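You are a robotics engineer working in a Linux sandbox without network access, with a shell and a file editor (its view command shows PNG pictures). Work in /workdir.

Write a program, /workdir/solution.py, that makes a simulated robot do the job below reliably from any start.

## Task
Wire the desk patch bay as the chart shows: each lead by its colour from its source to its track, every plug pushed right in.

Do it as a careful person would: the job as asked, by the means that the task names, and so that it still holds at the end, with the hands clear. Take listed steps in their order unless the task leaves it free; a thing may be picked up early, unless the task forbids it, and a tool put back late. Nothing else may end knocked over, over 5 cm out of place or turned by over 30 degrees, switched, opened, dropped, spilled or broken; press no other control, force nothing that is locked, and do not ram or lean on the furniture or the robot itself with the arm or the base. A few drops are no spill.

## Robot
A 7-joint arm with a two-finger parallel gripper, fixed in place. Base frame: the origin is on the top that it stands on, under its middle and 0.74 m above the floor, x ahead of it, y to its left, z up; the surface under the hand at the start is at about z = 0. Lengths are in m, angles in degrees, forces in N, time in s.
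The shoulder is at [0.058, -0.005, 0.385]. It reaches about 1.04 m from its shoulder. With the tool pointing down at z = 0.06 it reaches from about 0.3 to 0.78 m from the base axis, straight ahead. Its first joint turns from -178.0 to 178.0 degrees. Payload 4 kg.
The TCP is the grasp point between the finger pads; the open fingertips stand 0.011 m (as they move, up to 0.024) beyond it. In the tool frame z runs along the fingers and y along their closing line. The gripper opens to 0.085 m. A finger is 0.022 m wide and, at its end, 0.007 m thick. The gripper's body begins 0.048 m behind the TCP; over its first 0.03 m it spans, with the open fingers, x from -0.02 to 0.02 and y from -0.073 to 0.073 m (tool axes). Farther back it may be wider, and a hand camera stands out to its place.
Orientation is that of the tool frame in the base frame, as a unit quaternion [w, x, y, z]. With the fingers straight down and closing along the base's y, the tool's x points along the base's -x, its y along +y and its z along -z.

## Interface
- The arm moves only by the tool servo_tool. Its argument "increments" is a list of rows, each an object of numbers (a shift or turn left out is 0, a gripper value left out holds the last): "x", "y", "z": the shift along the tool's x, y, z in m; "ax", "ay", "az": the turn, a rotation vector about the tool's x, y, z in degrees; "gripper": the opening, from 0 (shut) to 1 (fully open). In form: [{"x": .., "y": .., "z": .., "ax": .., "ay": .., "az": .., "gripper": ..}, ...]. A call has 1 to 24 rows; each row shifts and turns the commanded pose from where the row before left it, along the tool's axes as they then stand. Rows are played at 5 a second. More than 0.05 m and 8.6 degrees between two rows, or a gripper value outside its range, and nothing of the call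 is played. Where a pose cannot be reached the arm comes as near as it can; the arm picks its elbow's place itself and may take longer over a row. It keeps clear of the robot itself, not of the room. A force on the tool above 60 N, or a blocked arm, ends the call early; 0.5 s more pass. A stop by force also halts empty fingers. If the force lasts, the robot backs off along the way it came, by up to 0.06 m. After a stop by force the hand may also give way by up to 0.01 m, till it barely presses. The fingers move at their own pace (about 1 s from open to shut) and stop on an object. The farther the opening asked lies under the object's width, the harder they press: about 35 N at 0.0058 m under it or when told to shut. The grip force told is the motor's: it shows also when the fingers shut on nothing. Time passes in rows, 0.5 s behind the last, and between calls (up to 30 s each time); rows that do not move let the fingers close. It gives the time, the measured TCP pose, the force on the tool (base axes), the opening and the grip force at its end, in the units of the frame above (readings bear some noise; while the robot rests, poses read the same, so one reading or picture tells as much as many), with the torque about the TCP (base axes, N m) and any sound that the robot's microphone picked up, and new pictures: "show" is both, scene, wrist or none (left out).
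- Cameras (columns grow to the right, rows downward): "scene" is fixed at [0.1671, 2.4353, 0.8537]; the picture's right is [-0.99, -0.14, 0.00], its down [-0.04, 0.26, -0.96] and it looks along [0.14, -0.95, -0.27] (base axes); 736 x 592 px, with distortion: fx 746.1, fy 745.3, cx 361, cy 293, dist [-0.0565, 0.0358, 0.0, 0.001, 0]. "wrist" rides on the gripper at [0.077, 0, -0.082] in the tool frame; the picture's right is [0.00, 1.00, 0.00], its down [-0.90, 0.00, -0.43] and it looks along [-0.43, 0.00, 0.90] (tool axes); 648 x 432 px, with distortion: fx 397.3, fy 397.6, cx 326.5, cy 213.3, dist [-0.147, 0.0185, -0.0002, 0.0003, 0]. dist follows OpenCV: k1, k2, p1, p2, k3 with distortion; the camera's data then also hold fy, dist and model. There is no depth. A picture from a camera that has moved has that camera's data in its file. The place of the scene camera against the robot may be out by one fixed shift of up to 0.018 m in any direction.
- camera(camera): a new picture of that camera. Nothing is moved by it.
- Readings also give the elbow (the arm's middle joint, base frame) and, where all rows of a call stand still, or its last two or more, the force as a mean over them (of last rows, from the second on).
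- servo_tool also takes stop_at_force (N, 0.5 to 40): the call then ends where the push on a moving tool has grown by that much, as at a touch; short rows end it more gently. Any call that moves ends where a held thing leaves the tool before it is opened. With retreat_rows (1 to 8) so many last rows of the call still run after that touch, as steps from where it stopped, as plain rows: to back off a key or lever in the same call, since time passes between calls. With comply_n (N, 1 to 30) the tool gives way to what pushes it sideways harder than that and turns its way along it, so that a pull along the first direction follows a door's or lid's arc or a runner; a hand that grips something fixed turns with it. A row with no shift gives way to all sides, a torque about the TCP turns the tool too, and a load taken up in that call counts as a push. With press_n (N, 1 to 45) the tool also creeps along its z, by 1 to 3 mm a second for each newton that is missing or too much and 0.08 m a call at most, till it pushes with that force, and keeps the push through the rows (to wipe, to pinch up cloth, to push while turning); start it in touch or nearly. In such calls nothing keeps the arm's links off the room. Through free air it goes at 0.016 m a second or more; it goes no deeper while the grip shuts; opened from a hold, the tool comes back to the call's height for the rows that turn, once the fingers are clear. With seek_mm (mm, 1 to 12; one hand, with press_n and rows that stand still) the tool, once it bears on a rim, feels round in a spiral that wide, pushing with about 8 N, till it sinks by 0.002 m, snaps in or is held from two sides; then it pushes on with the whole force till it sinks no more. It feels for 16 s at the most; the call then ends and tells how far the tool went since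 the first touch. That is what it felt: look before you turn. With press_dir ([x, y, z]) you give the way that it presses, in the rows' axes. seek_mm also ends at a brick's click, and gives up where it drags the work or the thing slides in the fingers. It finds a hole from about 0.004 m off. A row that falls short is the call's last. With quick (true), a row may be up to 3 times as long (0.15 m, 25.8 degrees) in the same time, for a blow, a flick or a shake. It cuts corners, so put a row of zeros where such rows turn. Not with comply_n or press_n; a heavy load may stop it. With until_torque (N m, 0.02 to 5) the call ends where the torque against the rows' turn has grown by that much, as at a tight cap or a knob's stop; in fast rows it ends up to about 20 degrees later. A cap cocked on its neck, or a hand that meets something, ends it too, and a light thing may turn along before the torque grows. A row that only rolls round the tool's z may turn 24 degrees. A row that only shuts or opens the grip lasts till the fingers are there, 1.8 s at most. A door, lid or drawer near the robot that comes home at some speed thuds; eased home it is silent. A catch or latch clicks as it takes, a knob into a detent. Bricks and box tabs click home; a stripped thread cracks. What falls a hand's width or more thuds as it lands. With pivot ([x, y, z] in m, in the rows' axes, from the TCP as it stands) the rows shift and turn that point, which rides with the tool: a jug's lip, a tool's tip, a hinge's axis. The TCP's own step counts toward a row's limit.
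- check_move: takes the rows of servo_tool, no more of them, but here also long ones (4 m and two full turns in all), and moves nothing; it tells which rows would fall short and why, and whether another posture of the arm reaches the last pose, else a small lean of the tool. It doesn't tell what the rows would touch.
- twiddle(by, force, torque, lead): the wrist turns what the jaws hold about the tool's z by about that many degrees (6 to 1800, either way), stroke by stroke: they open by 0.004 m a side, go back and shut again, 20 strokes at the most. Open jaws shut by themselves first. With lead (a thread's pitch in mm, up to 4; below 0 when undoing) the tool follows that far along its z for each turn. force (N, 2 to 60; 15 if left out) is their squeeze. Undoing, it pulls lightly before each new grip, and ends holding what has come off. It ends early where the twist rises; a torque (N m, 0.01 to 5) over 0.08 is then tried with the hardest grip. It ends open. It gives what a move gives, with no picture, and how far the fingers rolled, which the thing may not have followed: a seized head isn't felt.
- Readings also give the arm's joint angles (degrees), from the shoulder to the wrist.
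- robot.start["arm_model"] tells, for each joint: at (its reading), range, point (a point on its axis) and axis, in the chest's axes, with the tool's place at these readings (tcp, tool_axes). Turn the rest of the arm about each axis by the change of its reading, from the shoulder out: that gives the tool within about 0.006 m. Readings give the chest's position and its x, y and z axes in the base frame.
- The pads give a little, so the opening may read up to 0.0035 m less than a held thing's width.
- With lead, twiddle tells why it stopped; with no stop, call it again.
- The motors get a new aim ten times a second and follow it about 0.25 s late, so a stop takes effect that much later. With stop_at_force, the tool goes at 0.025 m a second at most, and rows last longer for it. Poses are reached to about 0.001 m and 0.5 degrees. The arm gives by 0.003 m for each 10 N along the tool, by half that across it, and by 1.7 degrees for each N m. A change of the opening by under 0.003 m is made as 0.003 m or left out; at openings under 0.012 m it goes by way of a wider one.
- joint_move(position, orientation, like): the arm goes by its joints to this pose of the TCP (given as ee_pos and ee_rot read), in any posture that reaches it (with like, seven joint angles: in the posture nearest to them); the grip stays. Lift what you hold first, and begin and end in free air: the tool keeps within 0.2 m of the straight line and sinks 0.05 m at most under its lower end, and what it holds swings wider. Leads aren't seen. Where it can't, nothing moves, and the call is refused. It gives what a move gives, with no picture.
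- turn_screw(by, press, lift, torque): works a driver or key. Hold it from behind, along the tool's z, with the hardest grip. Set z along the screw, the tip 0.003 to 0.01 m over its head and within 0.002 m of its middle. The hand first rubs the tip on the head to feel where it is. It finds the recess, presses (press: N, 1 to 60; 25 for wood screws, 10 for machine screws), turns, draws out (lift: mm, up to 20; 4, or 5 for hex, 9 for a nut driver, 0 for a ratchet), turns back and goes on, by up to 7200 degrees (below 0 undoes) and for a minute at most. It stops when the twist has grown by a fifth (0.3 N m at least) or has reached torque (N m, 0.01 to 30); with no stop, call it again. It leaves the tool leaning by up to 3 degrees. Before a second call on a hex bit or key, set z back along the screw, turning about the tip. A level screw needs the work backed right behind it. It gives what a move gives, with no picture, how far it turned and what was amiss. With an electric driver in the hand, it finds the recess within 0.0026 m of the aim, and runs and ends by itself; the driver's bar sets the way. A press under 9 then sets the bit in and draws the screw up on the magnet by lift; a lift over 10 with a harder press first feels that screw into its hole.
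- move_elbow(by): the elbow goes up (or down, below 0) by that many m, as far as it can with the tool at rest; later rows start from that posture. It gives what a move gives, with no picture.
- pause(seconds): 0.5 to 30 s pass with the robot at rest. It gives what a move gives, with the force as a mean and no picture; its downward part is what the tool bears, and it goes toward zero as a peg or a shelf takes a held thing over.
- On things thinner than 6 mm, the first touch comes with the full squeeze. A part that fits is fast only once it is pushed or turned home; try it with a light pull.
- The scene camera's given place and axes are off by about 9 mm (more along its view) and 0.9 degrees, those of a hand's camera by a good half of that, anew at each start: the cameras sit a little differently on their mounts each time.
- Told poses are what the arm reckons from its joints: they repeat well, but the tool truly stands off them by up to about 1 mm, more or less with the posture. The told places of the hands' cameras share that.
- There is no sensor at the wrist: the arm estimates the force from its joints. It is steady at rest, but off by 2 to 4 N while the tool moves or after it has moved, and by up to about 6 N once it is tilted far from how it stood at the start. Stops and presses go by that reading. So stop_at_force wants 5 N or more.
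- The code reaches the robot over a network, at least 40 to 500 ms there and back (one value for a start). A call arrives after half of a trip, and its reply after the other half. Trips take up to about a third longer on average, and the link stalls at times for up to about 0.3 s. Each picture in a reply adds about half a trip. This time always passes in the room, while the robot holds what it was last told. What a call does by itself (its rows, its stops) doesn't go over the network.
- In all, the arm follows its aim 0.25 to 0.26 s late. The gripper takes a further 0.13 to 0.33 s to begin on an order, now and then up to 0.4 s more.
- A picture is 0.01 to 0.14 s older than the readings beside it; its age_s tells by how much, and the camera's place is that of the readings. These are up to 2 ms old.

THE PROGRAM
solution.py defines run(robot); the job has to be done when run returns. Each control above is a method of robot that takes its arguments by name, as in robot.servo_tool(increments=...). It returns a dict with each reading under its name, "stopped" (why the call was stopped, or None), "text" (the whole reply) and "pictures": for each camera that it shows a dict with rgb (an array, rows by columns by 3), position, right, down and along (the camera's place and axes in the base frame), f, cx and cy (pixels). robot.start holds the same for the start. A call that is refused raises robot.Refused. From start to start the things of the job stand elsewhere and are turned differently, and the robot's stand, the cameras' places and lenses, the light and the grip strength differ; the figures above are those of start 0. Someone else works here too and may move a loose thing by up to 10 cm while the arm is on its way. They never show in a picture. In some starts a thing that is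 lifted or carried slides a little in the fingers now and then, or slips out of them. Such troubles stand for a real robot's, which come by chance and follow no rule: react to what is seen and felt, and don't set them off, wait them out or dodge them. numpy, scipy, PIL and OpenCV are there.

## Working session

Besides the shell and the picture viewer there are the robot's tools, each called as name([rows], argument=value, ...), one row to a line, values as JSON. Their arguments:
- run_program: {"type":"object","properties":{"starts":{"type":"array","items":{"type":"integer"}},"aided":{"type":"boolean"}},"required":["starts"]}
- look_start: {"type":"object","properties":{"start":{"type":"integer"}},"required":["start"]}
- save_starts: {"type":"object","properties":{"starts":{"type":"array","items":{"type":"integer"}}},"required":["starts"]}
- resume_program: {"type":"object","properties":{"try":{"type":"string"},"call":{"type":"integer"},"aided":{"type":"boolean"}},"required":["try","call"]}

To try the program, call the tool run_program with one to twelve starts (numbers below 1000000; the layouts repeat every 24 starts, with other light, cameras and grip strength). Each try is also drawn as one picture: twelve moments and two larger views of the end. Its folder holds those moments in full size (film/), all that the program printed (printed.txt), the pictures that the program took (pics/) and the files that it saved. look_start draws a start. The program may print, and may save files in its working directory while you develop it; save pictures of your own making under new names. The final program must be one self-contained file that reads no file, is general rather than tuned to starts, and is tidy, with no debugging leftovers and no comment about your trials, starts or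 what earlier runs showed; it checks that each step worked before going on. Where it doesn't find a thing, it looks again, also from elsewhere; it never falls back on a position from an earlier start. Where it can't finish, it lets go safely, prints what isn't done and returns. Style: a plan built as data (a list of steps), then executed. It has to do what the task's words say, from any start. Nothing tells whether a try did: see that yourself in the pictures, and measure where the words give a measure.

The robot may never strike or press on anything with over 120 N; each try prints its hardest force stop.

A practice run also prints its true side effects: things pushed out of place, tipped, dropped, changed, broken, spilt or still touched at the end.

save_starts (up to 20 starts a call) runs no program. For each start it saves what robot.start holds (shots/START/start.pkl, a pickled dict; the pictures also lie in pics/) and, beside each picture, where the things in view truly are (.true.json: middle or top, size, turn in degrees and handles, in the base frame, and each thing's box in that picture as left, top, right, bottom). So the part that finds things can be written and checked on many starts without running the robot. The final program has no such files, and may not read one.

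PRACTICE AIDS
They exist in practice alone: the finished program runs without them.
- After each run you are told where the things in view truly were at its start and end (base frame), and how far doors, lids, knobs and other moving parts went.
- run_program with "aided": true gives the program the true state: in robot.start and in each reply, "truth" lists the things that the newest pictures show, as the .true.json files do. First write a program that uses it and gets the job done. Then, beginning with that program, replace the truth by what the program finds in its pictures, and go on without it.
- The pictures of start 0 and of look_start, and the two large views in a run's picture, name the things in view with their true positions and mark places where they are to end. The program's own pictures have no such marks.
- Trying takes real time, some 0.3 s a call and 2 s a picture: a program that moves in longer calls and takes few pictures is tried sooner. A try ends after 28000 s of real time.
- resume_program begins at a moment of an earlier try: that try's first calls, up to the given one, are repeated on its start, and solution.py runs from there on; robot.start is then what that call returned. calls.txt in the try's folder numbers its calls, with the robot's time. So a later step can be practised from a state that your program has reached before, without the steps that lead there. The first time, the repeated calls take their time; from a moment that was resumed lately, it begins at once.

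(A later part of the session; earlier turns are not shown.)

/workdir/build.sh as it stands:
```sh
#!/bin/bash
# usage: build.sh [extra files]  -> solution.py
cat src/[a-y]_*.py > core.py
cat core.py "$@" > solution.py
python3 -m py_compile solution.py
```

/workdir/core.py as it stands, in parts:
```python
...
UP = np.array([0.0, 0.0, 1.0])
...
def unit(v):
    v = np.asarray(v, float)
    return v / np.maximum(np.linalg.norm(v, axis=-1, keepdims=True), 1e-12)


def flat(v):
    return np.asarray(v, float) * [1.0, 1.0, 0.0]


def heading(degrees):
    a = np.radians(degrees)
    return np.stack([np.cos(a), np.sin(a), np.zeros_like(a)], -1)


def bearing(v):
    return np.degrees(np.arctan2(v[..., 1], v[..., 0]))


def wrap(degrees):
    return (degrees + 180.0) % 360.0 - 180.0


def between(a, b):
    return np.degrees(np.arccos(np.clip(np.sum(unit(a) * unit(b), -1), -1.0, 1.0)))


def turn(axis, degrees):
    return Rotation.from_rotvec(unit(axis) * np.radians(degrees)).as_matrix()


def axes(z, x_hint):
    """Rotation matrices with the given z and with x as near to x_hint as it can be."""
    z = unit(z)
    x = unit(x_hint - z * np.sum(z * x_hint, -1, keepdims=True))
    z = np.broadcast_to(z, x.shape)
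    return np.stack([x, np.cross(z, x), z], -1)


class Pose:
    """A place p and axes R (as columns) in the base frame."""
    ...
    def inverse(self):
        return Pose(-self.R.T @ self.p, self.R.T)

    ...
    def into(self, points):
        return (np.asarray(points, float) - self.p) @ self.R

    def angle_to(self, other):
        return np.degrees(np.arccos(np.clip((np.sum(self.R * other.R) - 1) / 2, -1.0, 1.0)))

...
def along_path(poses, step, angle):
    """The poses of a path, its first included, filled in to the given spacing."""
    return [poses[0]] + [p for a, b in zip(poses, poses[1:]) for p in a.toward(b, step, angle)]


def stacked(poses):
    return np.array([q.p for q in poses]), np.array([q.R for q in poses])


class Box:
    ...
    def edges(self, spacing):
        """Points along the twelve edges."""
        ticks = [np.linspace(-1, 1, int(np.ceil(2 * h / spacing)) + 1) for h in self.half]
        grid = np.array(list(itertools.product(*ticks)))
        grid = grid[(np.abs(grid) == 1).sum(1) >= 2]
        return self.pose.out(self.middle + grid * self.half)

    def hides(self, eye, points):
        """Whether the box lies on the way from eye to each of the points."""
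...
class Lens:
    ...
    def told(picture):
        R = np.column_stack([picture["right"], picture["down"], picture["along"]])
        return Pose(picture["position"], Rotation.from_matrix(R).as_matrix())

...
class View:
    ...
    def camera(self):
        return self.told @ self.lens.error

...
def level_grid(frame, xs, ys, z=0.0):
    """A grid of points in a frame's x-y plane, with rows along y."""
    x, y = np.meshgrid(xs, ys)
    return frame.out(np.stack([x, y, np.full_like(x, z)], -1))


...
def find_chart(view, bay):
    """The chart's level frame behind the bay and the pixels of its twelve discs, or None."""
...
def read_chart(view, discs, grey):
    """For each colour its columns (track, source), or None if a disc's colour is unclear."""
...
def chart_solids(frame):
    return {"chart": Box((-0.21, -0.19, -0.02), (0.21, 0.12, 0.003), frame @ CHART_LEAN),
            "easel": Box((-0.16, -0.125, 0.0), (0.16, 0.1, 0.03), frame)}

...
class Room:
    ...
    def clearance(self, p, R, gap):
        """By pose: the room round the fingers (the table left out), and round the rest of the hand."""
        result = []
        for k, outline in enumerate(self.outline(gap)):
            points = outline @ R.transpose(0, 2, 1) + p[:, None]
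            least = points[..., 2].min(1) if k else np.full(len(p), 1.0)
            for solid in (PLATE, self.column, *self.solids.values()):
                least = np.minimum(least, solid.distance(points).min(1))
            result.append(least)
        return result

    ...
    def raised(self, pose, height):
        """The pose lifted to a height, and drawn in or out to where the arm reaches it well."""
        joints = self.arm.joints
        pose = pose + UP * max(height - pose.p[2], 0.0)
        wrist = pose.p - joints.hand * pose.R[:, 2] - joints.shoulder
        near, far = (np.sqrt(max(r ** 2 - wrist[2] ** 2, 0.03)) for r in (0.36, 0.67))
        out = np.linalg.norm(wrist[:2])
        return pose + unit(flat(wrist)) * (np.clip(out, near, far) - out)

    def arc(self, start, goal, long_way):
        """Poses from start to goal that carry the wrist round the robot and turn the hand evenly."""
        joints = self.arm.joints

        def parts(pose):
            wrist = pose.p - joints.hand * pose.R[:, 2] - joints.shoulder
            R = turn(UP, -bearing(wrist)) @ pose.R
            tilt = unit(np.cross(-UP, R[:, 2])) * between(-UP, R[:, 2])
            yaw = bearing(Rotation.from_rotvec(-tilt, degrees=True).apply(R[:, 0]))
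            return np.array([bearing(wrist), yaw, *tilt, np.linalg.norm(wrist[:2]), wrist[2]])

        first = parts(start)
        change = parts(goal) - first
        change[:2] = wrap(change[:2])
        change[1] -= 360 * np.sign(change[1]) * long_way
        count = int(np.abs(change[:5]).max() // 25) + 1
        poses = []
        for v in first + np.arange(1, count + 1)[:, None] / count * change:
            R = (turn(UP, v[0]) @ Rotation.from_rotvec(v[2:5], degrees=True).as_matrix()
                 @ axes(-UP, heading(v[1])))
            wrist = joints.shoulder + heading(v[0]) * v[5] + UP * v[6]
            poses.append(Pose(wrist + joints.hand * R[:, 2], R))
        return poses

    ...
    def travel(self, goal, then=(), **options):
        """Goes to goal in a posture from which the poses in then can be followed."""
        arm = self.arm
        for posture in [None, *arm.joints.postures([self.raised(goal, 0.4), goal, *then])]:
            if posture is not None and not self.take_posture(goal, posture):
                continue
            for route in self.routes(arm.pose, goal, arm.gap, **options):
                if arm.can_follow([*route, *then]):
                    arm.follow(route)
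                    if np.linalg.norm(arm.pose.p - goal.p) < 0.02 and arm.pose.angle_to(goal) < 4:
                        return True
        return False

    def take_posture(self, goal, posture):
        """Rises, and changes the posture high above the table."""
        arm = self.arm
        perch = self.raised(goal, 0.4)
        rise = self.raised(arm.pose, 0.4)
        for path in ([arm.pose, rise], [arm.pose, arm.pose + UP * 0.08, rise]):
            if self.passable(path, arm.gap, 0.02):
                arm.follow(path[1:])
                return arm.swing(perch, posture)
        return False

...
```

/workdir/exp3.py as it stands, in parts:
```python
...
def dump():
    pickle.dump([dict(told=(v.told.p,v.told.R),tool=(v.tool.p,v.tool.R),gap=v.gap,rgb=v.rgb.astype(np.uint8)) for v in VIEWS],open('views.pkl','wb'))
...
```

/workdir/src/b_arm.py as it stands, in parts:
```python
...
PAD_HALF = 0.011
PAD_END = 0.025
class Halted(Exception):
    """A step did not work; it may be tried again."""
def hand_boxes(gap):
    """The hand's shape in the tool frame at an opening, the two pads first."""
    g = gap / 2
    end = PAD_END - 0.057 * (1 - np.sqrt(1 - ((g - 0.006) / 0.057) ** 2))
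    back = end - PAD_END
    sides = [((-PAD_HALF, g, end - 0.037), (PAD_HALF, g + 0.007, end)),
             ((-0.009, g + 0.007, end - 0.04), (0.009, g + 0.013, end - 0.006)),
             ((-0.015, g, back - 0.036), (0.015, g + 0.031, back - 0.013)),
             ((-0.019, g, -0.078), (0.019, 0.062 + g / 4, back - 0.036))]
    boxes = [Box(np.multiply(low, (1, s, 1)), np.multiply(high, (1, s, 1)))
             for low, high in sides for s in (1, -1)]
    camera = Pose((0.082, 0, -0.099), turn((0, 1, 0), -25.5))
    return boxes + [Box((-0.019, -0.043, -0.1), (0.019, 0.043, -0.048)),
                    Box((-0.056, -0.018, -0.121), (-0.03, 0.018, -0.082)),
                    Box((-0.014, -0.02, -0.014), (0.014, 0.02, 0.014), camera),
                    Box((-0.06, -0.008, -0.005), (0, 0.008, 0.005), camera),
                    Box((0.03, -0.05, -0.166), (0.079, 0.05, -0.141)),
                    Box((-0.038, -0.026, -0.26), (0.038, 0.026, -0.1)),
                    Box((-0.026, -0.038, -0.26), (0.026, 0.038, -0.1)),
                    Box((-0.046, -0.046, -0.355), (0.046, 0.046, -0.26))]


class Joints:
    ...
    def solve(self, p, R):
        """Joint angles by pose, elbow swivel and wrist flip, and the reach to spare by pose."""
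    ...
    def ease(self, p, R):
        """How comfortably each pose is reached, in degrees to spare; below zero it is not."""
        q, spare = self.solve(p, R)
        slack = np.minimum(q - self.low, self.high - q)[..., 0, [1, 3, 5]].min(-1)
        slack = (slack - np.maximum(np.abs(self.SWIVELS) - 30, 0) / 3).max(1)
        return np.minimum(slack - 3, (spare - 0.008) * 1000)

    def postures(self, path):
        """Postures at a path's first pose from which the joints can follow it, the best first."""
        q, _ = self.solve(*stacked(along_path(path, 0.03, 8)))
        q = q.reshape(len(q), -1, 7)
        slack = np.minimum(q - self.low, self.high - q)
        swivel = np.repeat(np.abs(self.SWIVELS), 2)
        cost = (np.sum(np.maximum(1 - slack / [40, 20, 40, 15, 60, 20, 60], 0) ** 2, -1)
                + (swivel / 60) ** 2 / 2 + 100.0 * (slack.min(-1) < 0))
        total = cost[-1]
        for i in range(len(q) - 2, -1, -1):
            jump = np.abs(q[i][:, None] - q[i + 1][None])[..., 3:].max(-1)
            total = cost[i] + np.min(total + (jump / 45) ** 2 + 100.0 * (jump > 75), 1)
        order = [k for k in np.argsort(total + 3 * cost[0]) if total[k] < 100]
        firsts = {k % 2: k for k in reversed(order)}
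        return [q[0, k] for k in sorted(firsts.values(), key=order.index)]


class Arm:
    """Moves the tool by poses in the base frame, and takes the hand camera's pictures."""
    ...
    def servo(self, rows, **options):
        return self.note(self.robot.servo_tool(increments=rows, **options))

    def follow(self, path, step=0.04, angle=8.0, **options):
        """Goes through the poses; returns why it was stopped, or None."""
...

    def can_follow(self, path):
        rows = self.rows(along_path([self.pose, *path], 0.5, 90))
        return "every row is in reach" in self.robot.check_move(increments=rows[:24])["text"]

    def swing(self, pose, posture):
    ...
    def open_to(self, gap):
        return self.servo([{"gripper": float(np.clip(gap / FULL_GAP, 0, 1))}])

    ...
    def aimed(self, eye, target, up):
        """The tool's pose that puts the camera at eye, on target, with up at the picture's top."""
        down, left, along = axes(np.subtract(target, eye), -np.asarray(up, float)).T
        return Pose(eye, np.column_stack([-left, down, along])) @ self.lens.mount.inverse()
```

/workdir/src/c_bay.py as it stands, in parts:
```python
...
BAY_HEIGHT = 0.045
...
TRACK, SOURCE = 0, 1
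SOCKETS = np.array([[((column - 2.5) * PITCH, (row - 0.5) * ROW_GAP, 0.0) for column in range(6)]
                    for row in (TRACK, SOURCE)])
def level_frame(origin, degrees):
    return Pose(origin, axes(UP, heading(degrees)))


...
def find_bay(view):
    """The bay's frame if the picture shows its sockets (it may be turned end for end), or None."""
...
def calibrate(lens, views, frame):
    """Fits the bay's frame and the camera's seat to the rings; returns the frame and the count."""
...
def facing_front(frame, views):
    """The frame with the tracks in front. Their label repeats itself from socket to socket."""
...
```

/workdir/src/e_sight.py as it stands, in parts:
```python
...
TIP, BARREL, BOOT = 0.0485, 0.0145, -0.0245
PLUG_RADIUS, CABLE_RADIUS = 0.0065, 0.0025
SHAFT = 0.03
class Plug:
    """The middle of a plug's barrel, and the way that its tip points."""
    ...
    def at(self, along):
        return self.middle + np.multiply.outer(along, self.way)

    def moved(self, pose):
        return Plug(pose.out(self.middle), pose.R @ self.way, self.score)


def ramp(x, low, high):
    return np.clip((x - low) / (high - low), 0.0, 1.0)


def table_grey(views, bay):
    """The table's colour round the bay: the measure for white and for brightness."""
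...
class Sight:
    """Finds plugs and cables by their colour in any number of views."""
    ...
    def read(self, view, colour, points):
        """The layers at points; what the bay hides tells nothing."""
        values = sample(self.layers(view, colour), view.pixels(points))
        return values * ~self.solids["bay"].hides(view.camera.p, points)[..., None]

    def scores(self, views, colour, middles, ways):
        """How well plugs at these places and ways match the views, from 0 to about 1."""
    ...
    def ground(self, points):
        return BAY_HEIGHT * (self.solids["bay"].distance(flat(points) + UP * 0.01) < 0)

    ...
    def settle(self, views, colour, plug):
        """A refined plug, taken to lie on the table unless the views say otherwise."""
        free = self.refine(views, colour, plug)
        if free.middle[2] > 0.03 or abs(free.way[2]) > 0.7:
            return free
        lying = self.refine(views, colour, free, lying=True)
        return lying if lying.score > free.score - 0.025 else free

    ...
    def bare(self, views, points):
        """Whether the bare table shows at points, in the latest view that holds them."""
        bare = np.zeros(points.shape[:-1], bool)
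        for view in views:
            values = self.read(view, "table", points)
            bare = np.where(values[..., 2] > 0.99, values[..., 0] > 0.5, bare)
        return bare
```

View /workdir/v/m1.png

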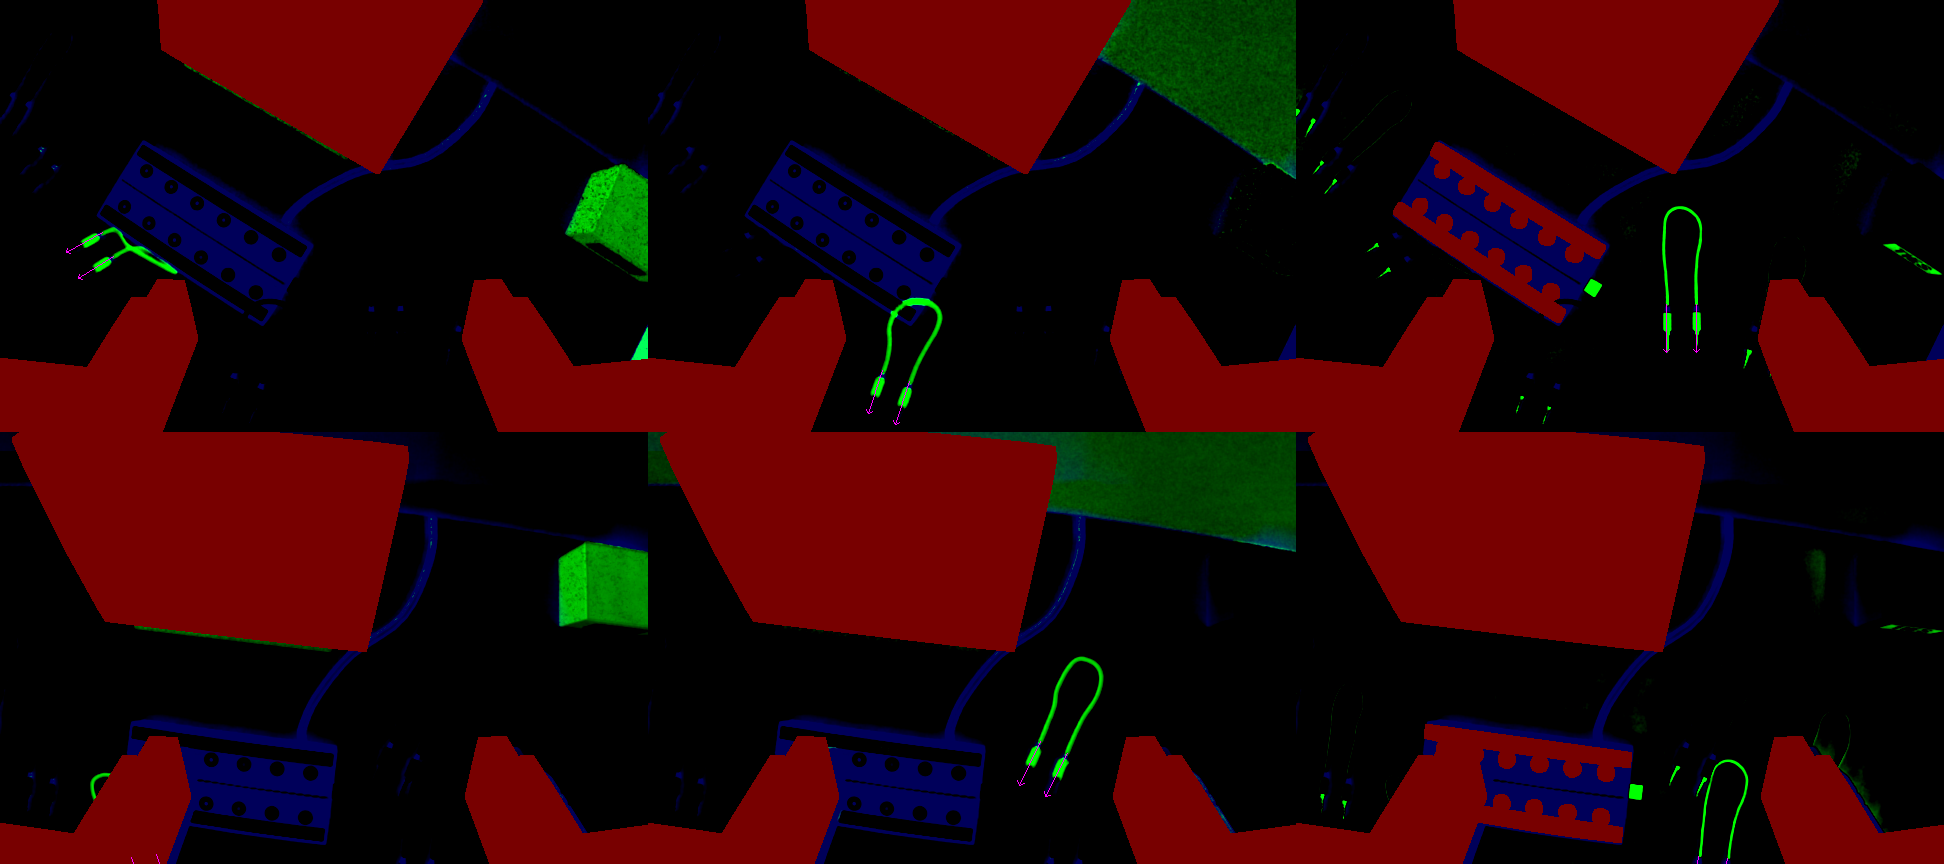

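```bash
cd /workdir && cat > src/g_room.py <<'E'

# ---------------------------------------------------------------- free room and routes

PLATE = Box((-0.15, -0.22, 0.065), (0.12, 0.22, 0.1))
LEAD = 0.31
DANGLE = 0.31


def blend(start, goal, part, never):
    """Tool axes part of the way from start to goal; the tool's x never heads along `never`."""
    def parts(R):
        tilt = unit(np.cross(-UP, R[:, 2])) * between(-UP, R[:, 2])
        yaw = bearing(Rotation.from_rotvec(-tilt, degrees=True).apply(R[:, 0]))
        return np.append(tilt, (yaw - bearing(never)) % 360)

    v = (1 - part) * parts(start) + part * parts(goal)
    return Rotation.from_rotvec(v[:3], degrees=True).as_matrix() @ axes(-UP, turn(UP, v[3]) @ never)


class Room:
    """What the hand has to keep clear of: solids, standing plugs, and the cables between them."""

    def __init__(self, arm):
        self.arm = arm
        shoulder = arm.joints.shoulder
        self.solids = {"plate": PLATE,
                       "column": Box(flat(shoulder) - [0.05, 0.05, 0], shoulder + [0.05, 0.05, 0.06])}
        self.pegs, self.cords = {}, {}
        self.shapes = {}

    def shape(self, gap):
        """The hand's boxes, and points on the outlines of its fingers and of the rest."""
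        key = round(gap, 3)
        if key not in self.shapes:
            boxes = hand_boxes(key)
            self.shapes[key] = boxes, [np.concatenate([box.edges(0.012) for box in part])
                                       for part in (boxes[:4], boxes[4:])]
        return self.shapes[key]

    def clearance(self, p, R, gap):
        """By pose: the room round the fingers (the table left out), and round the rest of the hand."""
        result = []
        for k, outline in enumerate(self.shape(gap)[1]):
            points = outline @ R.transpose(0, 2, 1) + p[:, None]
            least = points[..., 2].min(1) if k else np.full(len(p), 1.0)
            for solid in self.solids.values():
                least = np.minimum(least, solid.distance(points).min(1))
            result.append(least)
        return result

    def distances(self, p, R, gap, things):
        """By pose and by point of these things: its distance from the hand."""
        points = np.concatenate([[UP * 9.0], *things])
        local = (points - p[:, None]) @ R
        return np.min([box.distance(local) for box in self.shape(gap)[0]], 0)

    def brush(self, p, R, gap):
        """By pose: how much the hand is in the way of the cables."""
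        return ramp(self.distances(p, R, gap, self.cords.values()), 0.015, -0.01).sum(1)

    def passable(self, path, gap, hang):
        p, R = stacked(along_path(path, 0.025, 8))
        if self.arm.joints.ease(p, R)[1:].min() < 0:
            return False
        leads = [*self.pegs.values(), *self.cords.values()]
        rooms = [(np.minimum(np.minimum(*self.clearance(p, R, gap)), p[:, 2] - PAD_END), 0.025),
                 (self.distances(p, R, gap, leads).min(1), 0.035)]
        if hang:
            below = p[:, None] - UP * np.linspace(0.05, hang, 10)[:, None]
            near = [solid.distance(below).min(1) for solid in self.solids.values()]
            near += [cKDTree(points).query(below)[0].min(1) for points in leads]
            rooms.append((np.min(near, 0), 0.09))
        return all(room.min() >= min(margin, room[0] - 0.004, room[-1] - 0.004) for room, margin in rooms)

    def raised(self, pose, height):
        """The pose lifted to a height, and drawn in or out to where the arm reaches it well."""
        joints = self.arm.joints
        pose = pose + UP * max(height - pose.p[2], 0.0)
        wrist = pose.p - joints.hand * pose.R[:, 2] - joints.shoulder
        near, far = (np.sqrt(max(r ** 2 - wrist[2] ** 2, 0.03)) for r in (0.36, 0.67))
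        out = np.linalg.norm(wrist[:2])
        return pose + unit(flat(wrist)) * (np.clip(out, near, far) - out)

    def arc(self, start, goal, long_way):
        """Poses from start to goal that carry the wrist round the robot and turn the hand evenly."""
        joints = self.arm.joints

        def parts(pose):
            wrist = pose.p - joints.hand * pose.R[:, 2] - joints.shoulder
            R = turn(UP, -bearing(wrist)) @ pose.R
            tilt = unit(np.cross(-UP, R[:, 2])) * between(-UP, R[:, 2])
            yaw = bearing(Rotation.from_rotvec(-tilt, degrees=True).apply(R[:, 0]))
            return np.array([bearing(wrist), yaw, *tilt, np.linalg.norm(wrist[:2]), wrist[2]])

        first = parts(start)
        change = parts(goal) - first
        change[:2] = wrap(change[:2])
        change[1] -= 360 * np.sign(change[1]) * long_way
        count = int(np.abs(change[:5]).max() // 30) + 1
        poses = []
        for v in first + np.arange(1, count + 1)[:, None] / count * change:
            R = (turn(UP, v[0]) @ Rotation.from_rotvec(v[2:5], degrees=True).as_matrix()
                 @ axes(-UP, heading(v[1])))
            wrist = joints.shoulder + heading(v[0]) * v[5] + UP * v[6]
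            poses.append(Pose(wrist + joints.hand * R[:, 2], R))
        return poses

    def routes(self, start, goal, gap, hang):
        for long_way in (False, True):
            for height in (hang + 0.04, 0.45, 0.6) if hang else (0.0, 0.16, 0.3, 0.42):
                a, b = (self.raised(q, height) if height else q for q in (start, goal))
                path = [start, a, *self.arc(a, b, long_way), goal]
                if self.passable(path, gap, hang):
                    yield path[1:]
                    break

    def travel(self, goal, then=(), hang=0.0):
        """Goes to goal in a posture from which the poses in then can be followed.

        hang is the length of what dangles from the hand.
        """
        arm = self.arm
        height = 0.6 if hang else 0.42
        for posture in [None, *arm.joints.postures([self.raised(goal, height), goal, *then])]:
            if posture is not None and not self.take_posture(self.raised(goal, height), posture, height):
                continue
            for route in self.routes(arm.pose, goal, arm.gap, hang):
                if arm.can_follow([*route, *then]):
                    arm.move(route, step=0.03 if hang else 0.045)
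                    if np.linalg.norm(arm.pose.p - goal.p) < 0.02 and arm.pose.angle_to(goal) < 4:
                        return True
        return False

    def take_posture(self, perch, posture, height):
        """Rises, and changes the posture high above the table."""
        arm = self.arm
        rise = self.raised(arm.pose, height)
        for path in ([arm.pose, rise], [arm.pose, arm.pose + UP * 0.08, rise]):
            if self.passable(path, arm.gap, 0.0):
                arm.move(path[1:])
                return arm.swing(perch, posture)
        return False

    def viewpoints(self, target, distances, elevations):
        """Free and reachable tool poses that see target above the fingers, the nearest first."""
        arm = self.arm
        poses = []
        for distance, elevation, side, roll in itertools.product(
                distances, np.radians(elevations), np.arange(0.0, 360.0, 30.0), np.arange(0.0, 360.0, 45.0)):
            way = heading(side) * np.cos(elevation) + UP * np.sin(elevation)
            eye, up = target + way * distance, turn(way, roll) @ -unit(heading(side) - way * (way @ heading(side)))
            if not any(solid.hides(eye, target + way * 0.02) for solid in self.solids.values()):
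                poses.append(arm.aimed(eye, target - up * distance * 0.15, up))
        if not poses:
            return []
        p, R = stacked(poses)
        strain = arm.joints.strain(p, R, arm.angles[5] < 0)
        keep = np.flatnonzero((strain < 3) & (p[:, 2] > 0.08) & (R[:, 2, 2] < -0.4))
        cost = (strain + np.linalg.norm(p - arm.pose.p, axis=1) / 0.5
                + [pose.angle_to(arm.pose) / 120 for pose in poses])
        keep = keep[np.argsort(cost[keep])][:250]
        if len(keep):
            room = np.minimum(np.minimum(*self.clearance(p[keep], R[keep], arm.gap)),
                              self.distances(p[keep], R[keep], arm.gap, self.cords.values()).min(1))
            keep = keep[room > 0.04]
        return [poses[k] for k in keep]
E
python3 - <<'E'
p='/workdir/src/b_arm.py';s=open(p).read()
s=s.replace('''    def postures(self, path):
        """Postures at a path's first pose from which the joints can follow it, the best first."""
        q, _ = self.solve(*stacked(along_path(path, 0.03, 8)))
        q = q.reshape(len(q), -1, 7)
        slack = np.minimum(q - self.low, self.high - q)
        swivel = np.repeat(np.abs(self.SWIVELS), 2)
        cost = (np.sum(np.maximum(1 - slack / [40, 20, 40, 15, 60, 20, 60], 0) ** 2, -1)
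                + (swivel / 60) ** 2 / 2 + 100.0 * (slack.min(-1) < 0))
        total = cost[-1]
''','''    def costs(self, p, R):
        """The joint angles and their cost, by pose, swivel and flip; 100 or more is out of reach."""
        q, spare = self.solve(p, R)
        slack = np.minimum(q - self.low, self.high - q)
        stretch = np.maximum(1 - spare / 0.06, 0) ** 2 + 100.0 * (spare < 0.008)
        return q, (np.sum(np.maximum(1 - slack / [40, 20, 40, 15, 60, 20, 60], 0) ** 2, -1)
                   + (self.SWIVELS[:, None] / 60) ** 2 + stretch[:, None, None]
                   + 100.0 * (slack.min(-1) < 2))

    def strain(self, p, R, flipped=None):
        """By pose: the cost of its best posture, with a little more for a flip of the wrist."""
        cost = self.costs(p, R)[1].min(1)
        if flipped is not None:
            cost[:, int(not flipped)] += 1.0
        return cost.min(1)

    def postures(self, path):
        """Postures at a path's first pose from which the joints can follow it, the best first."""
        q, cost = self.costs(*stacked(along_path(path, 0.03, 8)))
        q, cost = q.reshape(len(q), -1, 7), cost.reshape(len(q), -1)
        cost = np.where(cost < 100, cost / 4, cost)
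        total = cost[-1]
''')
s=s.replace('''    def can_follow(self, path):
        rows = self.rows(along_path([self.pose, *path], 0.5, 90))
        return "every row is in reach" in self.robot.check_move(increments=rows[:24])["text"]
''','''    def move(self, path, **options):
        stopped = self.follow(path, **options)
        if stopped:
            raise Halted(f"a move was stopped: {stopped}")

    def shift(self, by, step=0.01, **options):
        """Shifts the commanded pose, which under load is not the measured one."""
        return self.follow([self.pose + by], step, **options)

    def can_follow(self, path):
        poses = along_path([self.pose, *path], 0.5, 90)
        while len(poses) > 25:
            detours = [a.angle_to(b) + 200 * np.linalg.norm(a.p - b.p) for a, b in zip(poses, poses[2:])]
            del poses[1 + int(np.argmin(detours))]
        try:
            return "every row is in reach" in self.robot.check_move(increments=self.rows(poses))["text"]
        except self.robot.Refused:
            return False
''')
s=s.replace('''    camera = Pose((0.082, 0, -0.099), turn((0, 1, 0), -25.5))''','''    camera = Pose((0.08, 0, -0.092), turn((0, 1, 0), -25.5))''')
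s=s.replace("Box((-0.014, -0.02, -0.014), (0.014, 0.02, 0.014), camera)","Box((-0.016, -0.022, -0.021), (0.016, 0.022, 0.019), camera)")
open(p,'w').write(s)
E
cat > src/h_plan.py <<'E'

# ---------------------------------------------------------------- grips and carries

OPEN = 0.028
RELEASE = 0.024
HOVER = 0.012
REST = 0.23
PLUG_ANGLES = (30, 35, 40, 45, 50, 55, 60)


class Grip:
    """A tool pose that pinches a plug or a piece of cable, and what it costs."""

    def __init__(self, plug, side, angle, bite, flip=False):
        """The hand comes from `side`, at `angle` to the plug, and reaches `bite` past its axis."""
        sin, cos = np.sin(np.radians(angle)), np.cos(np.radians(angle))
        R = axes(plug.way * cos - side * sin, plug.way * sin + side * cos)
        corner = np.array([-PAD_HALF * np.sign(cos), 0.0, PAD_END])
        p = plug.at(-0.005 * np.sign(cos)) - side * bite - R @ corner
        self.pose = Pose(p, R * [-1, -1, 1] if flip else R)
        self.plug, self.side, self.angle, self.bite, self.flip = plug, side, angle, bite, flip
        self.held = plug.moved(self.pose.inverse())
        self.cost = 0.0

    @property
    def before(self):
        return self.pose + self.pose.R[:, 2] * -0.07

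    def fitted(self, plug):
        """The same grip for a corrected plug."""
        side = unit(self.side - plug.way * (self.side @ plug.way))
        return Grip(plug, side, self.angle, self.bite, self.flip)


def upright(held, facing, tip):
    """The tool's pose that holds a plug straight down, the fingers leaning toward `facing`."""
    R = axes(-UP, -facing) @ axes(held.way, np.array([1.0, 0.0, -1.0])).T
    return Pose(tip - R @ held.at(TIP), R)


def arch(a, b):
    """Points along a cable that stands between two sockets."""
    span = np.linalg.norm(b - a)
    height = np.sqrt(max(LEAD ** 2 / 4 - span ** 2 / 2, 0.002)) * 0.95
    t = np.linspace(0, 1, 30)[:, None]
    return a + (b - a) * (3 * t ** 2 - 2 * t ** 3) + UP * (0.043 + 4 * height * t * (1 - t))


class Planner:
    def __init__(self, room, sight, views):
        self.room, self.sight, self.views = room, sight, views
        self.joints, self.bay = room.arm.joints, sight.bay
        self.back = self.bay.R[:, 1]

    def crowding(self, p, R, gap, margin, but=None):
        """By pose: a cost for what is near the hand, and 100 or more for what is in its way."""
        room = self.room
        fingers, body = room.clearance(p, R, gap)
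        pegs = room.distances(p, R, gap, [v for k, v in room.pegs.items() if k != but]).min(1) - PLUG_RADIUS
        return (100.0 * ((fingers < margin) | (body < 0.008) | (pegs < 0.003))
                + ramp(body, 0.03, 0.008) + ramp(pegs, 0.012, 0.003) + room.brush(p, R, gap) / 3)

    def priced(self, grips, gap, clutter):
        """The grips that can be taken, the cheapest first."""
        if not grips:
            return []
        p, R = stacked([grip.pose for grip in grips])
        cost = np.maximum(self.joints.strain(p, R), self.joints.strain(p - 0.07 * R[:, :, 2], R))
        grips, p, R, cost = [g for g, c in zip(grips, cost) if c < 100], p[cost < 100], R[cost < 100], cost[cost < 100]
        if not grips:
            return []
        cost += self.crowding(p, R, gap, 0.0003) + self.crowding(p - 0.05 * R[:, :, 2], R, gap, 0.003) / 2
        ends = np.array(list(itertools.product((-PAD_HALF, 0.0, PAD_HALF), (-0.007, 0.0, 0.007), (-1, 1))))
        ends = np.column_stack([ends[:, 0], ends[:, 2] * (gap / 2 + 0.004 + ends[:, 1]), np.full(18, PAD_END)])
        ends = ends @ R.transpose(0, 2, 1) + p[:, None]
        cost += 100.0 * (ends[..., 2].min(1) < -0.001)
        if clutter:
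            cost += 6 * np.mean(~self.sight.bare(self.views[-2:], flat(ends) + UP * 0.002) & (ends[..., 2] < 0.012), 1)
        for grip, value in zip(grips, cost):
            grip.cost += value
        return sorted((grip for grip in grips if grip.cost < 50), key=lambda grip: grip.cost)

    def plug_grips(self, plug, angles=PLUG_ANGLES, flips=(False,), clutter=True):
        top = axes(plug.way, UP + self.back * 1e-3)[:, 0]
        height = plug.middle[2] - self.sight.ground(plug.middle)
        rolls = (0,) if height < 0.009 else np.arange(-180, 180, 20)
        bite = np.clip(height - 0.0008, 0.0057, 0.009)
        grips = [Grip(plug, turn(plug.way, roll) @ top, angle, bite, flip)
                 for roll, angle, flip in itertools.product(rolls, angles, flips)]
        return self.priced([grip for grip in grips if grip.pose.R[2, 2] < -0.3], OPEN, clutter)

    def cable_grips(self, pieces):
        grips = [Grip(piece, UP, angle, CABLE_RADIUS, flip) for piece in pieces
                 for angle in (40, 60, 80, 100, 120, 140) for flip in (False, True)]
        for grip in grips:
            grip.cost = abs(grip.angle - 90) / 60 + 2 * (1 - grip.plug.score)
        return self.priced(grips, RELEASE, True)

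    def entries(self, socket, held):
        """(cost, facing) for the ways to hold a plug over a socket, the cheapest first."""
        facings = heading(bearing(self.back) + np.arange(0.0, 360.0, 10.0))
        p, R = stacked([upright(held, facing, self.bay.out(SOCKETS[socket])) for facing in facings])
        cost = np.maximum(self.joints.strain(p - UP * SHAFT, R), self.joints.strain(p + UP * 0.12, R))
        cost += self.crowding(p - UP * SHAFT, R, RELEASE, 0.001, socket)
        cost += np.mean([self.crowding(p + UP * rise, R, RELEASE, 0.001, socket) for rise in (0.0, 0.04)], 0)
        return sorted(((c, f) for c, f in zip(cost, facings) if c < 30), key=lambda entry: entry[0])

    def lane_is_bare(self, start, way, length, width):
        lane = level_grid(Pose(flat(start), axes(UP, way)), np.arange(0.0, length, 0.005),
                          np.arange(-width / 2, width / 2, 0.005), 0.002)
        roofed = PLATE.distance(lane + UP * 0.08).min() < 0.03
        return not roofed and np.mean(self.sight.bare(self.views, lane)) > 0.99

    def crossing(self, grip, track, source, facing):
        """(cost, path) that takes a gripped plug over the cables to its socket, on its tether."""
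        start, anchor = grip.pose, self.bay.out(SOCKETS[track])
        goal = upright(grip.held, facing, self.bay.out(SOCKETS[source]) + UP * HOVER)
        middle = (anchor + goal.p) / 2
        if (anchor - goal.p) @ facing < 0:
            middle = anchor - facing * 0.015
        options = []
        for top in (0.15, 0.19, 0.23):
            lifted = start.p + UP * 0.05 + unit(flat(anchor - start.p)) * 0.015
            stops = [(lifted, 0.0), (flat(0.6 * start.p + 0.4 * anchor) + UP * max(top - 0.07, lifted[2]), 0.3),
                     (flat(0.3 * start.p + 0.7 * anchor) + UP * max(top - 0.02, lifted[2]), 0.6),
                     (flat(middle) + UP * top, 0.85), (flat(goal.p) + UP * top, 1.0)]
            path = [Pose(p, blend(start.R, goal.R, part, self.back)) for p, part in stops] + [goal]
            p, R = stacked(along_path(path[:-1], 0.03, 15))
            cost = self.crowding(p, R, 2 * PLUG_RADIUS, 0.003).max() + self.joints.strain(p, R).max() + 6 * top
            options.append((cost, path))
        return min(options, key=lambda option: option[0])

    def to_source(self, plug, track, source, clutter=True, count=4):
        """(cost, grip, facing, path) for a lead's second plug, the cheapest first."""
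        pairs = []
        for grip in self.plug_grips(plug, clutter=clutter):
            pairs += [(grip.cost + cost + abs(grip.angle - 45) / 40, grip, facing)
                      for cost, facing in self.entries_at(source, grip.angle)[:4]]
        plans = []
        for cost, grip, facing in sorted(pairs, key=lambda pair: pair[0])[:6 * count]:
            extra, path = self.crossing(grip, track, source, facing)
            if extra < 30 and self.joints.postures([grip.before, grip.pose, *path]):
                plans.append((cost + extra, grip, facing, path))
                if len(plans) == count:
                    break
        return sorted(plans, key=lambda plan: plan[0])

    def entries_at(self, socket, angle):
        key = (socket, angle, tuple(self.room.pegs))
        if key not in self.known:
            self.known[key] = self.entries(socket, Grip(Plug(UP, self.back), UP, angle, 0.0057).held)
        return self.known[key]

    def rests(self, track, source):
        """(cost, plug) for the places where a lead's second plug may wait on the table."""
        anchor = self.bay.out(SOCKETS[track])
        others = [points[0] for socket, points in self.room.pegs.items() if socket != track]
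        rests = []
        for degrees in np.arange(-80.0, 81.0, 10.0):
            way = turn(UP, degrees) @ -self.back
            plug = Plug(flat(anchor) + way * REST + UP * PLUG_RADIUS, way)
            if any((peg - anchor) @ way > 0 and abs(np.cross(way, peg - anchor)[2]) < 0.025 for peg in others):
                continue
            if self.lane_is_bare(plug.at(-0.06), way, 0.13, 0.07):
                rests += [(plan[0], plug) for plan in self.to_source(plug, track, source, False, 1)]
        costs = np.array([cost for cost, _ in rests])
        ways = np.array([plug.way for _, plug in rests]).reshape(-1, 3)
        return sorted(((cost + 2 - np.sum(between(ways, plug.way) < 15) * 0.7
                        + np.mean(costs[between(ways, plug.way) < 15]), plug) for cost, plug in rests),
                      key=lambda rest: rest[0])

    def laying(self, held, track, facing, rest):
        """The path that lays a dangling plug down at its rest and ends over the track's socket."""
        socket = self.bay.out(SOCKETS[track])
        first = flat(rest.at(TIP)) - facing * 0.055
        tips = [first + UP * 0.28] + [
            first + flat(socket - first) * np.sin(a) ** 1.5 + UP * (0.1 + 0.135 * np.cos(a))
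            for a in np.radians([0, 30, 50, 70, 90])] + [socket + UP * HOVER]
        return [upright(held, facing, tip) for tip in tips]

    def to_track(self, held, track, rests, entries):
        """(cost, facing, path) for a lead's first plug, the cheapest first."""
        pairs = [(cost + extra + 3 * ramp(between(rest.way, -facing), 90, 50), facing, rest)
                 for cost, facing in entries for extra, rest in rests if between(rest.way, -facing) > 50]
        plans = []
        for cost, facing, rest in sorted(pairs, key=lambda pair: pair[0])[:30]:
            path = self.laying(held, track, facing, rest)
            p, R = stacked(path[:-1])
            cost += self.crowding(p, R, 2 * PLUG_RADIUS, 0.003).max() + self.joints.strain(p, R).max()
            if cost < 50 and self.joints.postures(path):
                plans.append((cost, facing, path))
                if len(plans) == 4:
                    break
        return sorted(plans, key=lambda plan: plan[0])

    def lanes(self, track):
        """(cost, end, way): strips of bare table from where a lead's plugs are easily taken."""
        ends = level_grid(self.bay, np.arange(-0.4, 0.41, 0.05), np.arange(-0.32, -0.1, 0.04), -BAY_HEIGHT)
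        angles = [a for a in PLUG_ANGLES if self.entries_at(track, a)]
        lanes = []
        for end, way in itertools.product(ends.reshape(-1, 3), heading(np.arange(0.0, 360.0, 22.5))):
            grips = [Grip(Plug(end + way * length + UP * PLUG_RADIUS, turn(UP, skew) @ way), UP,
                          angles[len(angles) // 2], 0.0057).pose
                     for length, skew in ((0.15, -25), (0.15, 25), (0.25, -25), (0.25, 25))]
            p, R = stacked(grips)
            cost = self.joints.strain(p, R).max()
            if cost < 2 and self.lane_is_bare(end - way * 0.04, way, 0.33, 0.12):
                lanes.append((cost + self.crowding(p, R, OPEN, 0.0003).max(), end, way))
        return sorted(lanes, key=lambda lane: lane[0])
E
sed -i 's/        self.back = self.bay.R\[:, 1\]/        self.back = self.bay.R[:, 1]\n        self.known = {}/' src/h_plan.py
cat >> src/e_sight.py <<'E'

    def pieces(self, views, colour, plugs):
        """Pieces of a cable that lie on the table, as plugs; the score is best at its middle."""
        ticks = np.arange(-0.27, 0.27, 0.0015)
        grid = level_grid(level_frame(flat(plugs[0].middle), 0.0), ticks, ticks, CABLE_RADIUS)
        values = np.array([self.read(view, colour, grid) for view in views])
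        seen = values[..., 2] > 0.99
        points = grid[np.all((values[..., 0] > 0.4) | ~seen, 0) & seen.any(0)]
        if not len(points):
            return []
        tree, pieces = cKDTree(points), []
        for point in points:
            near = points[tree.query_ball_point(point, 0.013)]
            reach = min(np.linalg.norm(point - plug.at(BOOT)) for plug in plugs)
            if len(near) < 25 or reach < 0.025 or any(np.linalg.norm(point - q.middle) < 0.012 for q in pieces):
                continue
            _, spread, ways = np.linalg.svd(near - near.mean(0), full_matrices=False)
            if spread[1] < 0.33 * spread[0] and 0.4 < len(near) / 58 < 1.5:
                pieces.append(Plug(near.mean(0), ways[0], min(reach / 0.12, 1.0)))
        return pieces

    def in_hand(self, view, colour, held):
        """The held plug in the tool's frame, as the picture shows it."""
        return held
E
cat > src/i_job.py <<'E'

# ---------------------------------------------------------------- the job

PUSH_GAP = 0.008
SHOULDER = TIP + BARREL - SHAFT


class Job:
    def __init__(self, robot):
        self.arm = Arm(robot)
        self.room = Room(self.arm)
        self.views = []
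        self.bay = self.sight = self.planner = None
        self.wiring, self.last_seen = {}, {}

    # ---- looking

    def look(self):
        self.views.append(self.arm.look())
        return self.views[-1]

    def look_at(self, target, distances, elevations, unlike=()):
        """A picture of target from another side than those in unlike, or None."""
        mount = self.arm.lens.mount
        poses = [pose for pose in self.room.viewpoints(target, distances, elevations)
                 if all(between((pose @ mount).p - target, view.camera.p - target) > 25 for view in unlike)]
        for pose in poses[:12:3]:
            if self.room.travel(pose):
                return self.look()
        return None

    def find_the_bay(self):
        arm, foot = self.arm, flat(self.arm.joints.shoulder)
        arm.open_to(OPEN)
        first = bearing(arm.pose.p - foot) / 2
        for reach, swing in itertools.product((0.46, 0.62, 0.32), (0, 35, -35, 70, -70)):
            way = heading(first + swing)
            if self.room.travel(arm.aimed(foot + way * 0.4 + UP * 0.62, foot + way * reach, way)):
                self.bay = find_bay(self.look())
                if self.bay:
                    return
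        raise Halted("the patch bay was not found")

    def read_the_chart(self):
        self.room.solids["unknown"] = Box((-1, -1, 0), (1, 1, 0.0))
        self.look_at(self.bay.p, (0.5,), (70, 85), self.views[-1:])
        self.bay = facing_front(calibrate(self.arm.lens, self.views, self.bay)[0], self.views)
        tried = []
        for flip in (0, 0, 0, 180, 180, 180):
            bay = Pose(self.bay.p, turn(UP, flip) @ self.bay.R)
            target, mount = bay.out((0.0, 0.3, 0.12)), self.arm.lens.mount
            poses = [pose for pose in self.room.viewpoints(target, (0.45, 0.55), (50, 65))
                     if between(flat(target - (pose @ mount).p), bay.R[:, 1]) < 50 and pose.p[2] > 0.35
                     and all(pose.angle_to(other) > 30 for other in tried)]
            if not any(self.room.travel(pose) for pose in poses[:4]):
                continue
            tried.append(self.arm.pose)
            found = find_chart(self.look(), bay)
            grey = table_grey(self.views, bay)
            self.wiring = found and read_chart(self.views[-1], found[1], grey)
            if self.wiring:
                self.bay = bay
                self.room.solids.update(chart_solids(found[0]), **bay_solids(bay))
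                self.sight = Sight(bay, self.room.solids, grey)
                return
        raise Halted("the chart could not be read")

    def measure_the_bay(self):
        """Takes close pictures with the hand turned and tilted, to fix the sockets and the camera."""
        arm, views = self.arm, []
        poses = self.room.viewpoints(self.bay.p, (0.26,), (50, 65, 85))
        while poses and len(views) < 6:
            apart = [min([pose.angle_to(view.tool) for view in views] + [70]) for pose in poses]
            pose = poses.pop(int(np.argmax(np.array(apart) - 0.15 * np.arange(len(poses)))))
            if self.room.travel(pose):
                views.append(self.look())
        self.bay, count = calibrate(arm.lens, views, self.bay)
        if count < 24:
            raise Halted("too few sockets were seen")
        self.room.solids.update(bay_solids(self.bay))
        self.sight.bay = self.bay
        self.planner = Planner(self.room, self.sight, self.views)

    def survey_the_table(self):
        for x, y in ((-0.33, -0.05), (0.0, -0.2), (0.33, -0.05)):
            self.look_at(self.bay.out((x, y, -BAY_HEIGHT)), (0.55,), (55, 70, 85))
        for colour in self.wiring:
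            plugs = self.sight.plugs(self.views[-3:], colour, self.is_loose)
            if plugs:
                self.last_seen[colour] = np.mean([plug.middle for plug in plugs], 0)

    def is_loose(self, place):
        """Whether a plug there would be a loose one on the table or the bay."""
        x, y, _ = self.bay.into(place)
        return abs(x) < 0.75 and -0.45 < y < 0.35 and all(
            np.linalg.norm(points[1] - place) > 0.018 for points in self.room.pegs.values())

    def find(self, colour):
        """The loose plugs of a colour, from two close pictures; searches the table if need be."""
        places = [self.last_seen[colour]] if colour in self.last_seen else []
        sweep = [self.bay.out((x, y, -BAY_HEIGHT)) for y in (-0.15, 0.1) for x in (0.0, -0.35, 0.35)]
        while places or sweep:
            if places:
                place = places.pop()
                views = []
                for _ in range(2):
                    views += filter(None, [self.look_at(place, (0.3, 0.36), (45, 60, 75, 88), views)])
                plugs = self.sight.plugs(views, colour, self.is_loose) if views else []
                if plugs:
                    self.last_seen[colour] = np.mean([plug.middle for plug in plugs], 0)
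                    return plugs, views
            else:
                view = self.look_at(sweep.pop(0), (0.5,), (55, 70, 85))
                places = [plug.middle for plug in self.sight.plugs([view], colour, self.is_loose)[:1]] if view else []
        raise Halted(f"no loose {colour} plug was found")

    # ---- handling

    def pinch(self, grip, width):
        arm = self.arm
        arm.move([grip.pose + grip.pose.R[:, 2] * -0.012], step=0.02)
        free = arm.force
        arm.move([grip.pose], step=0.006)
        arm.move([grip.pose])
        if arm.force[2] - free[2] > 9:
            raise Halted("the fingers came down on something")
        arm.open_to(0.0)
        if not width - 0.0028 < arm.gap < width + 0.0015:
            raise Halted(f"the fingers shut to {arm.gap * 1000:.1f} mm")

    def take(self, colour, grip, views, then=()):
        """Checks the plug from close by and pinches it; None if the arm can't get there."""
        if not self.room.travel(grip.before, [grip.pose, *then]):
            return None
        view = self.look()
        plug = self.sight.settle([*views, view], colour, grip.plug)
        if self.sight.scores([view], colour, plug.middle[None], plug.way[None])[0] < 0.3:
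            raise Halted(f"the {colour} plug is not where it was")
        grip = grip.fitted(plug)
        self.pinch(grip, 2 * PLUG_RADIUS)
        return plug.moved(self.arm.pose.inverse())

    def lift(self):
        self.arm.move([self.arm.pose + UP * 0.06], step=0.02)

    def let_go(self):
        """Opens the fingers and draws the hand back and up."""
        arm = self.arm
        arm.open_to(RELEASE)
        arm.shift(-0.03 * arm.pose.R[:, 2], 0.015)
        arm.follow([arm.pose + UP * 0.06 - 0.04 * arm.pose.R[:, 2]], 0.025)
        arm.open_to(OPEN)

    def fetch(self, colour, plugs, views, track):
        """Takes a lead by its cable and lays it where a plug can be gripped."""
        arm, planner = self.arm, self.planner
        lanes = planner.lanes(track)
        for grip in planner.cable_grips(self.sight.pieces(views, colour, plugs))[:12:3]:
            if lanes and self.room.travel(grip.before, [grip.pose, grip.pose + UP * 0.06]):
                break
        else:
            raise Halted(f"the {colour} lead can't be reached")
        arm.open_to(RELEASE)
        self.pinch(grip, 2 * CABLE_RADIUS)
        self.lift()
        for _, end, way in lanes[:6]:
            R = axes(-UP, way)
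            path = [Pose(end + way * 0.33 + UP * 0.34, R), Pose(end + UP * 0.045, R)]
            if self.room.travel(path[0], path[1:], DANGLE):
                arm.move(path[1:], step=0.015)
                self.last_seen[colour] = end + way * 0.15
                self.let_go()
                return
        raise Halted(f"there is no way to a free place for the {colour} lead")

    def first_end(self, colour):
        """Puts one of a lead's plugs into its track, and lays the other one down in front."""
        track, source = self.sockets(colour)
        planner = self.planner
        for _ in range(3):
            plugs, views = self.find(colour)
            rests = planner.rests(track, source)
            plans = [(grip.cost + cost + abs(grip.angle - 45) / 40, grip)
                     for plug in plugs for grip in planner.plug_grips(plug)
                     for cost, _, _ in planner.to_track(grip.held, track, rests,
                                                        planner.entries_at(track, grip.angle))[:1]]
            for _, grip in sorted(plans, key=lambda plan: plan[0])[:3]:
                held = self.take(colour, grip, views, [grip.pose + UP * 0.06])
                if held:
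                    break
            else:
                self.fetch(colour, plugs, views, track)
                continue
            self.lift()
            for _, facing, path in planner.to_track(held, track, rests, planner.entries(track, held)):
                if self.room.travel(path[0], [*path[1:], path[-1] + UP * -0.04], DANGLE):
                    self.arm.servo([{}] * 8)
                    self.arm.move(path[1:], step=0.015)
                    self.last_seen[colour] = flat(path[0].out(held.at(TIP)) + facing * 0.055 + self.bay.out(SOCKETS[track]) * 0.25) / 1.25
                    return self.insert(colour, held, track, facing)
            raise Halted(f"there is no way to track {track[1] + 1}")
        raise Halted(f"the {colour} plugs can't be gripped")

    def second_end(self, colour):
        """Takes a lead's other plug over to its source."""
        track, source = self.sockets(colour)
        plugs, views = self.find(colour)
        for _, grip, facing, path in self.planner.to_source(plugs[0], track, source):
            held = self.take(colour, grip, views, [*path, path[-1] + UP * -0.04])
            if held:
                self.arm.move(path, step=0.02, angle=6)
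                self.insert(colour, held, source, facing)
                self.room.cords[colour] = arch(*(self.bay.out(SOCKETS[s]) for s in (track, source)))
                return
        raise Halted(f"the second {colour} plug can't be gripped")

    def sockets(self, colour):
        return tuple(zip((TRACK, SOURCE), self.wiring[colour]))

    def press(self, force, **options):
        """Pushes straight down with a force."""
        down = (-UP @ self.arm.pose.R).tolist()
        self.arm.servo([{}] * 4, press_n=force, press_dir=down, **options)

    def ease_off(self, free):
        for _ in range(5):
            load = self.arm.force - free
            if load[2] < 4:
                return
            self.arm.shift(load / 2500)

    def insert(self, colour, held, socket, facing):
        arm, mouth = self.arm, self.bay.out(SOCKETS[socket])
        held = self.sight.in_hand(self.look(), colour, held)

        def depth():
            return mouth[2] - arm.pose.out(held.at(TIP))[2]

        entry = upright(held, facing, mouth + UP * 0.003)
        arm.move([entry], step=0.006)
        arm.move([entry])
        free = arm.force
        arm.shift(UP * -0.011, 0.003, stop_at_force=6)
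        if depth() < 0.005:
            self.press(10, seek_mm=6)
        if depth() < 0.005:
            self.ease_off(free)
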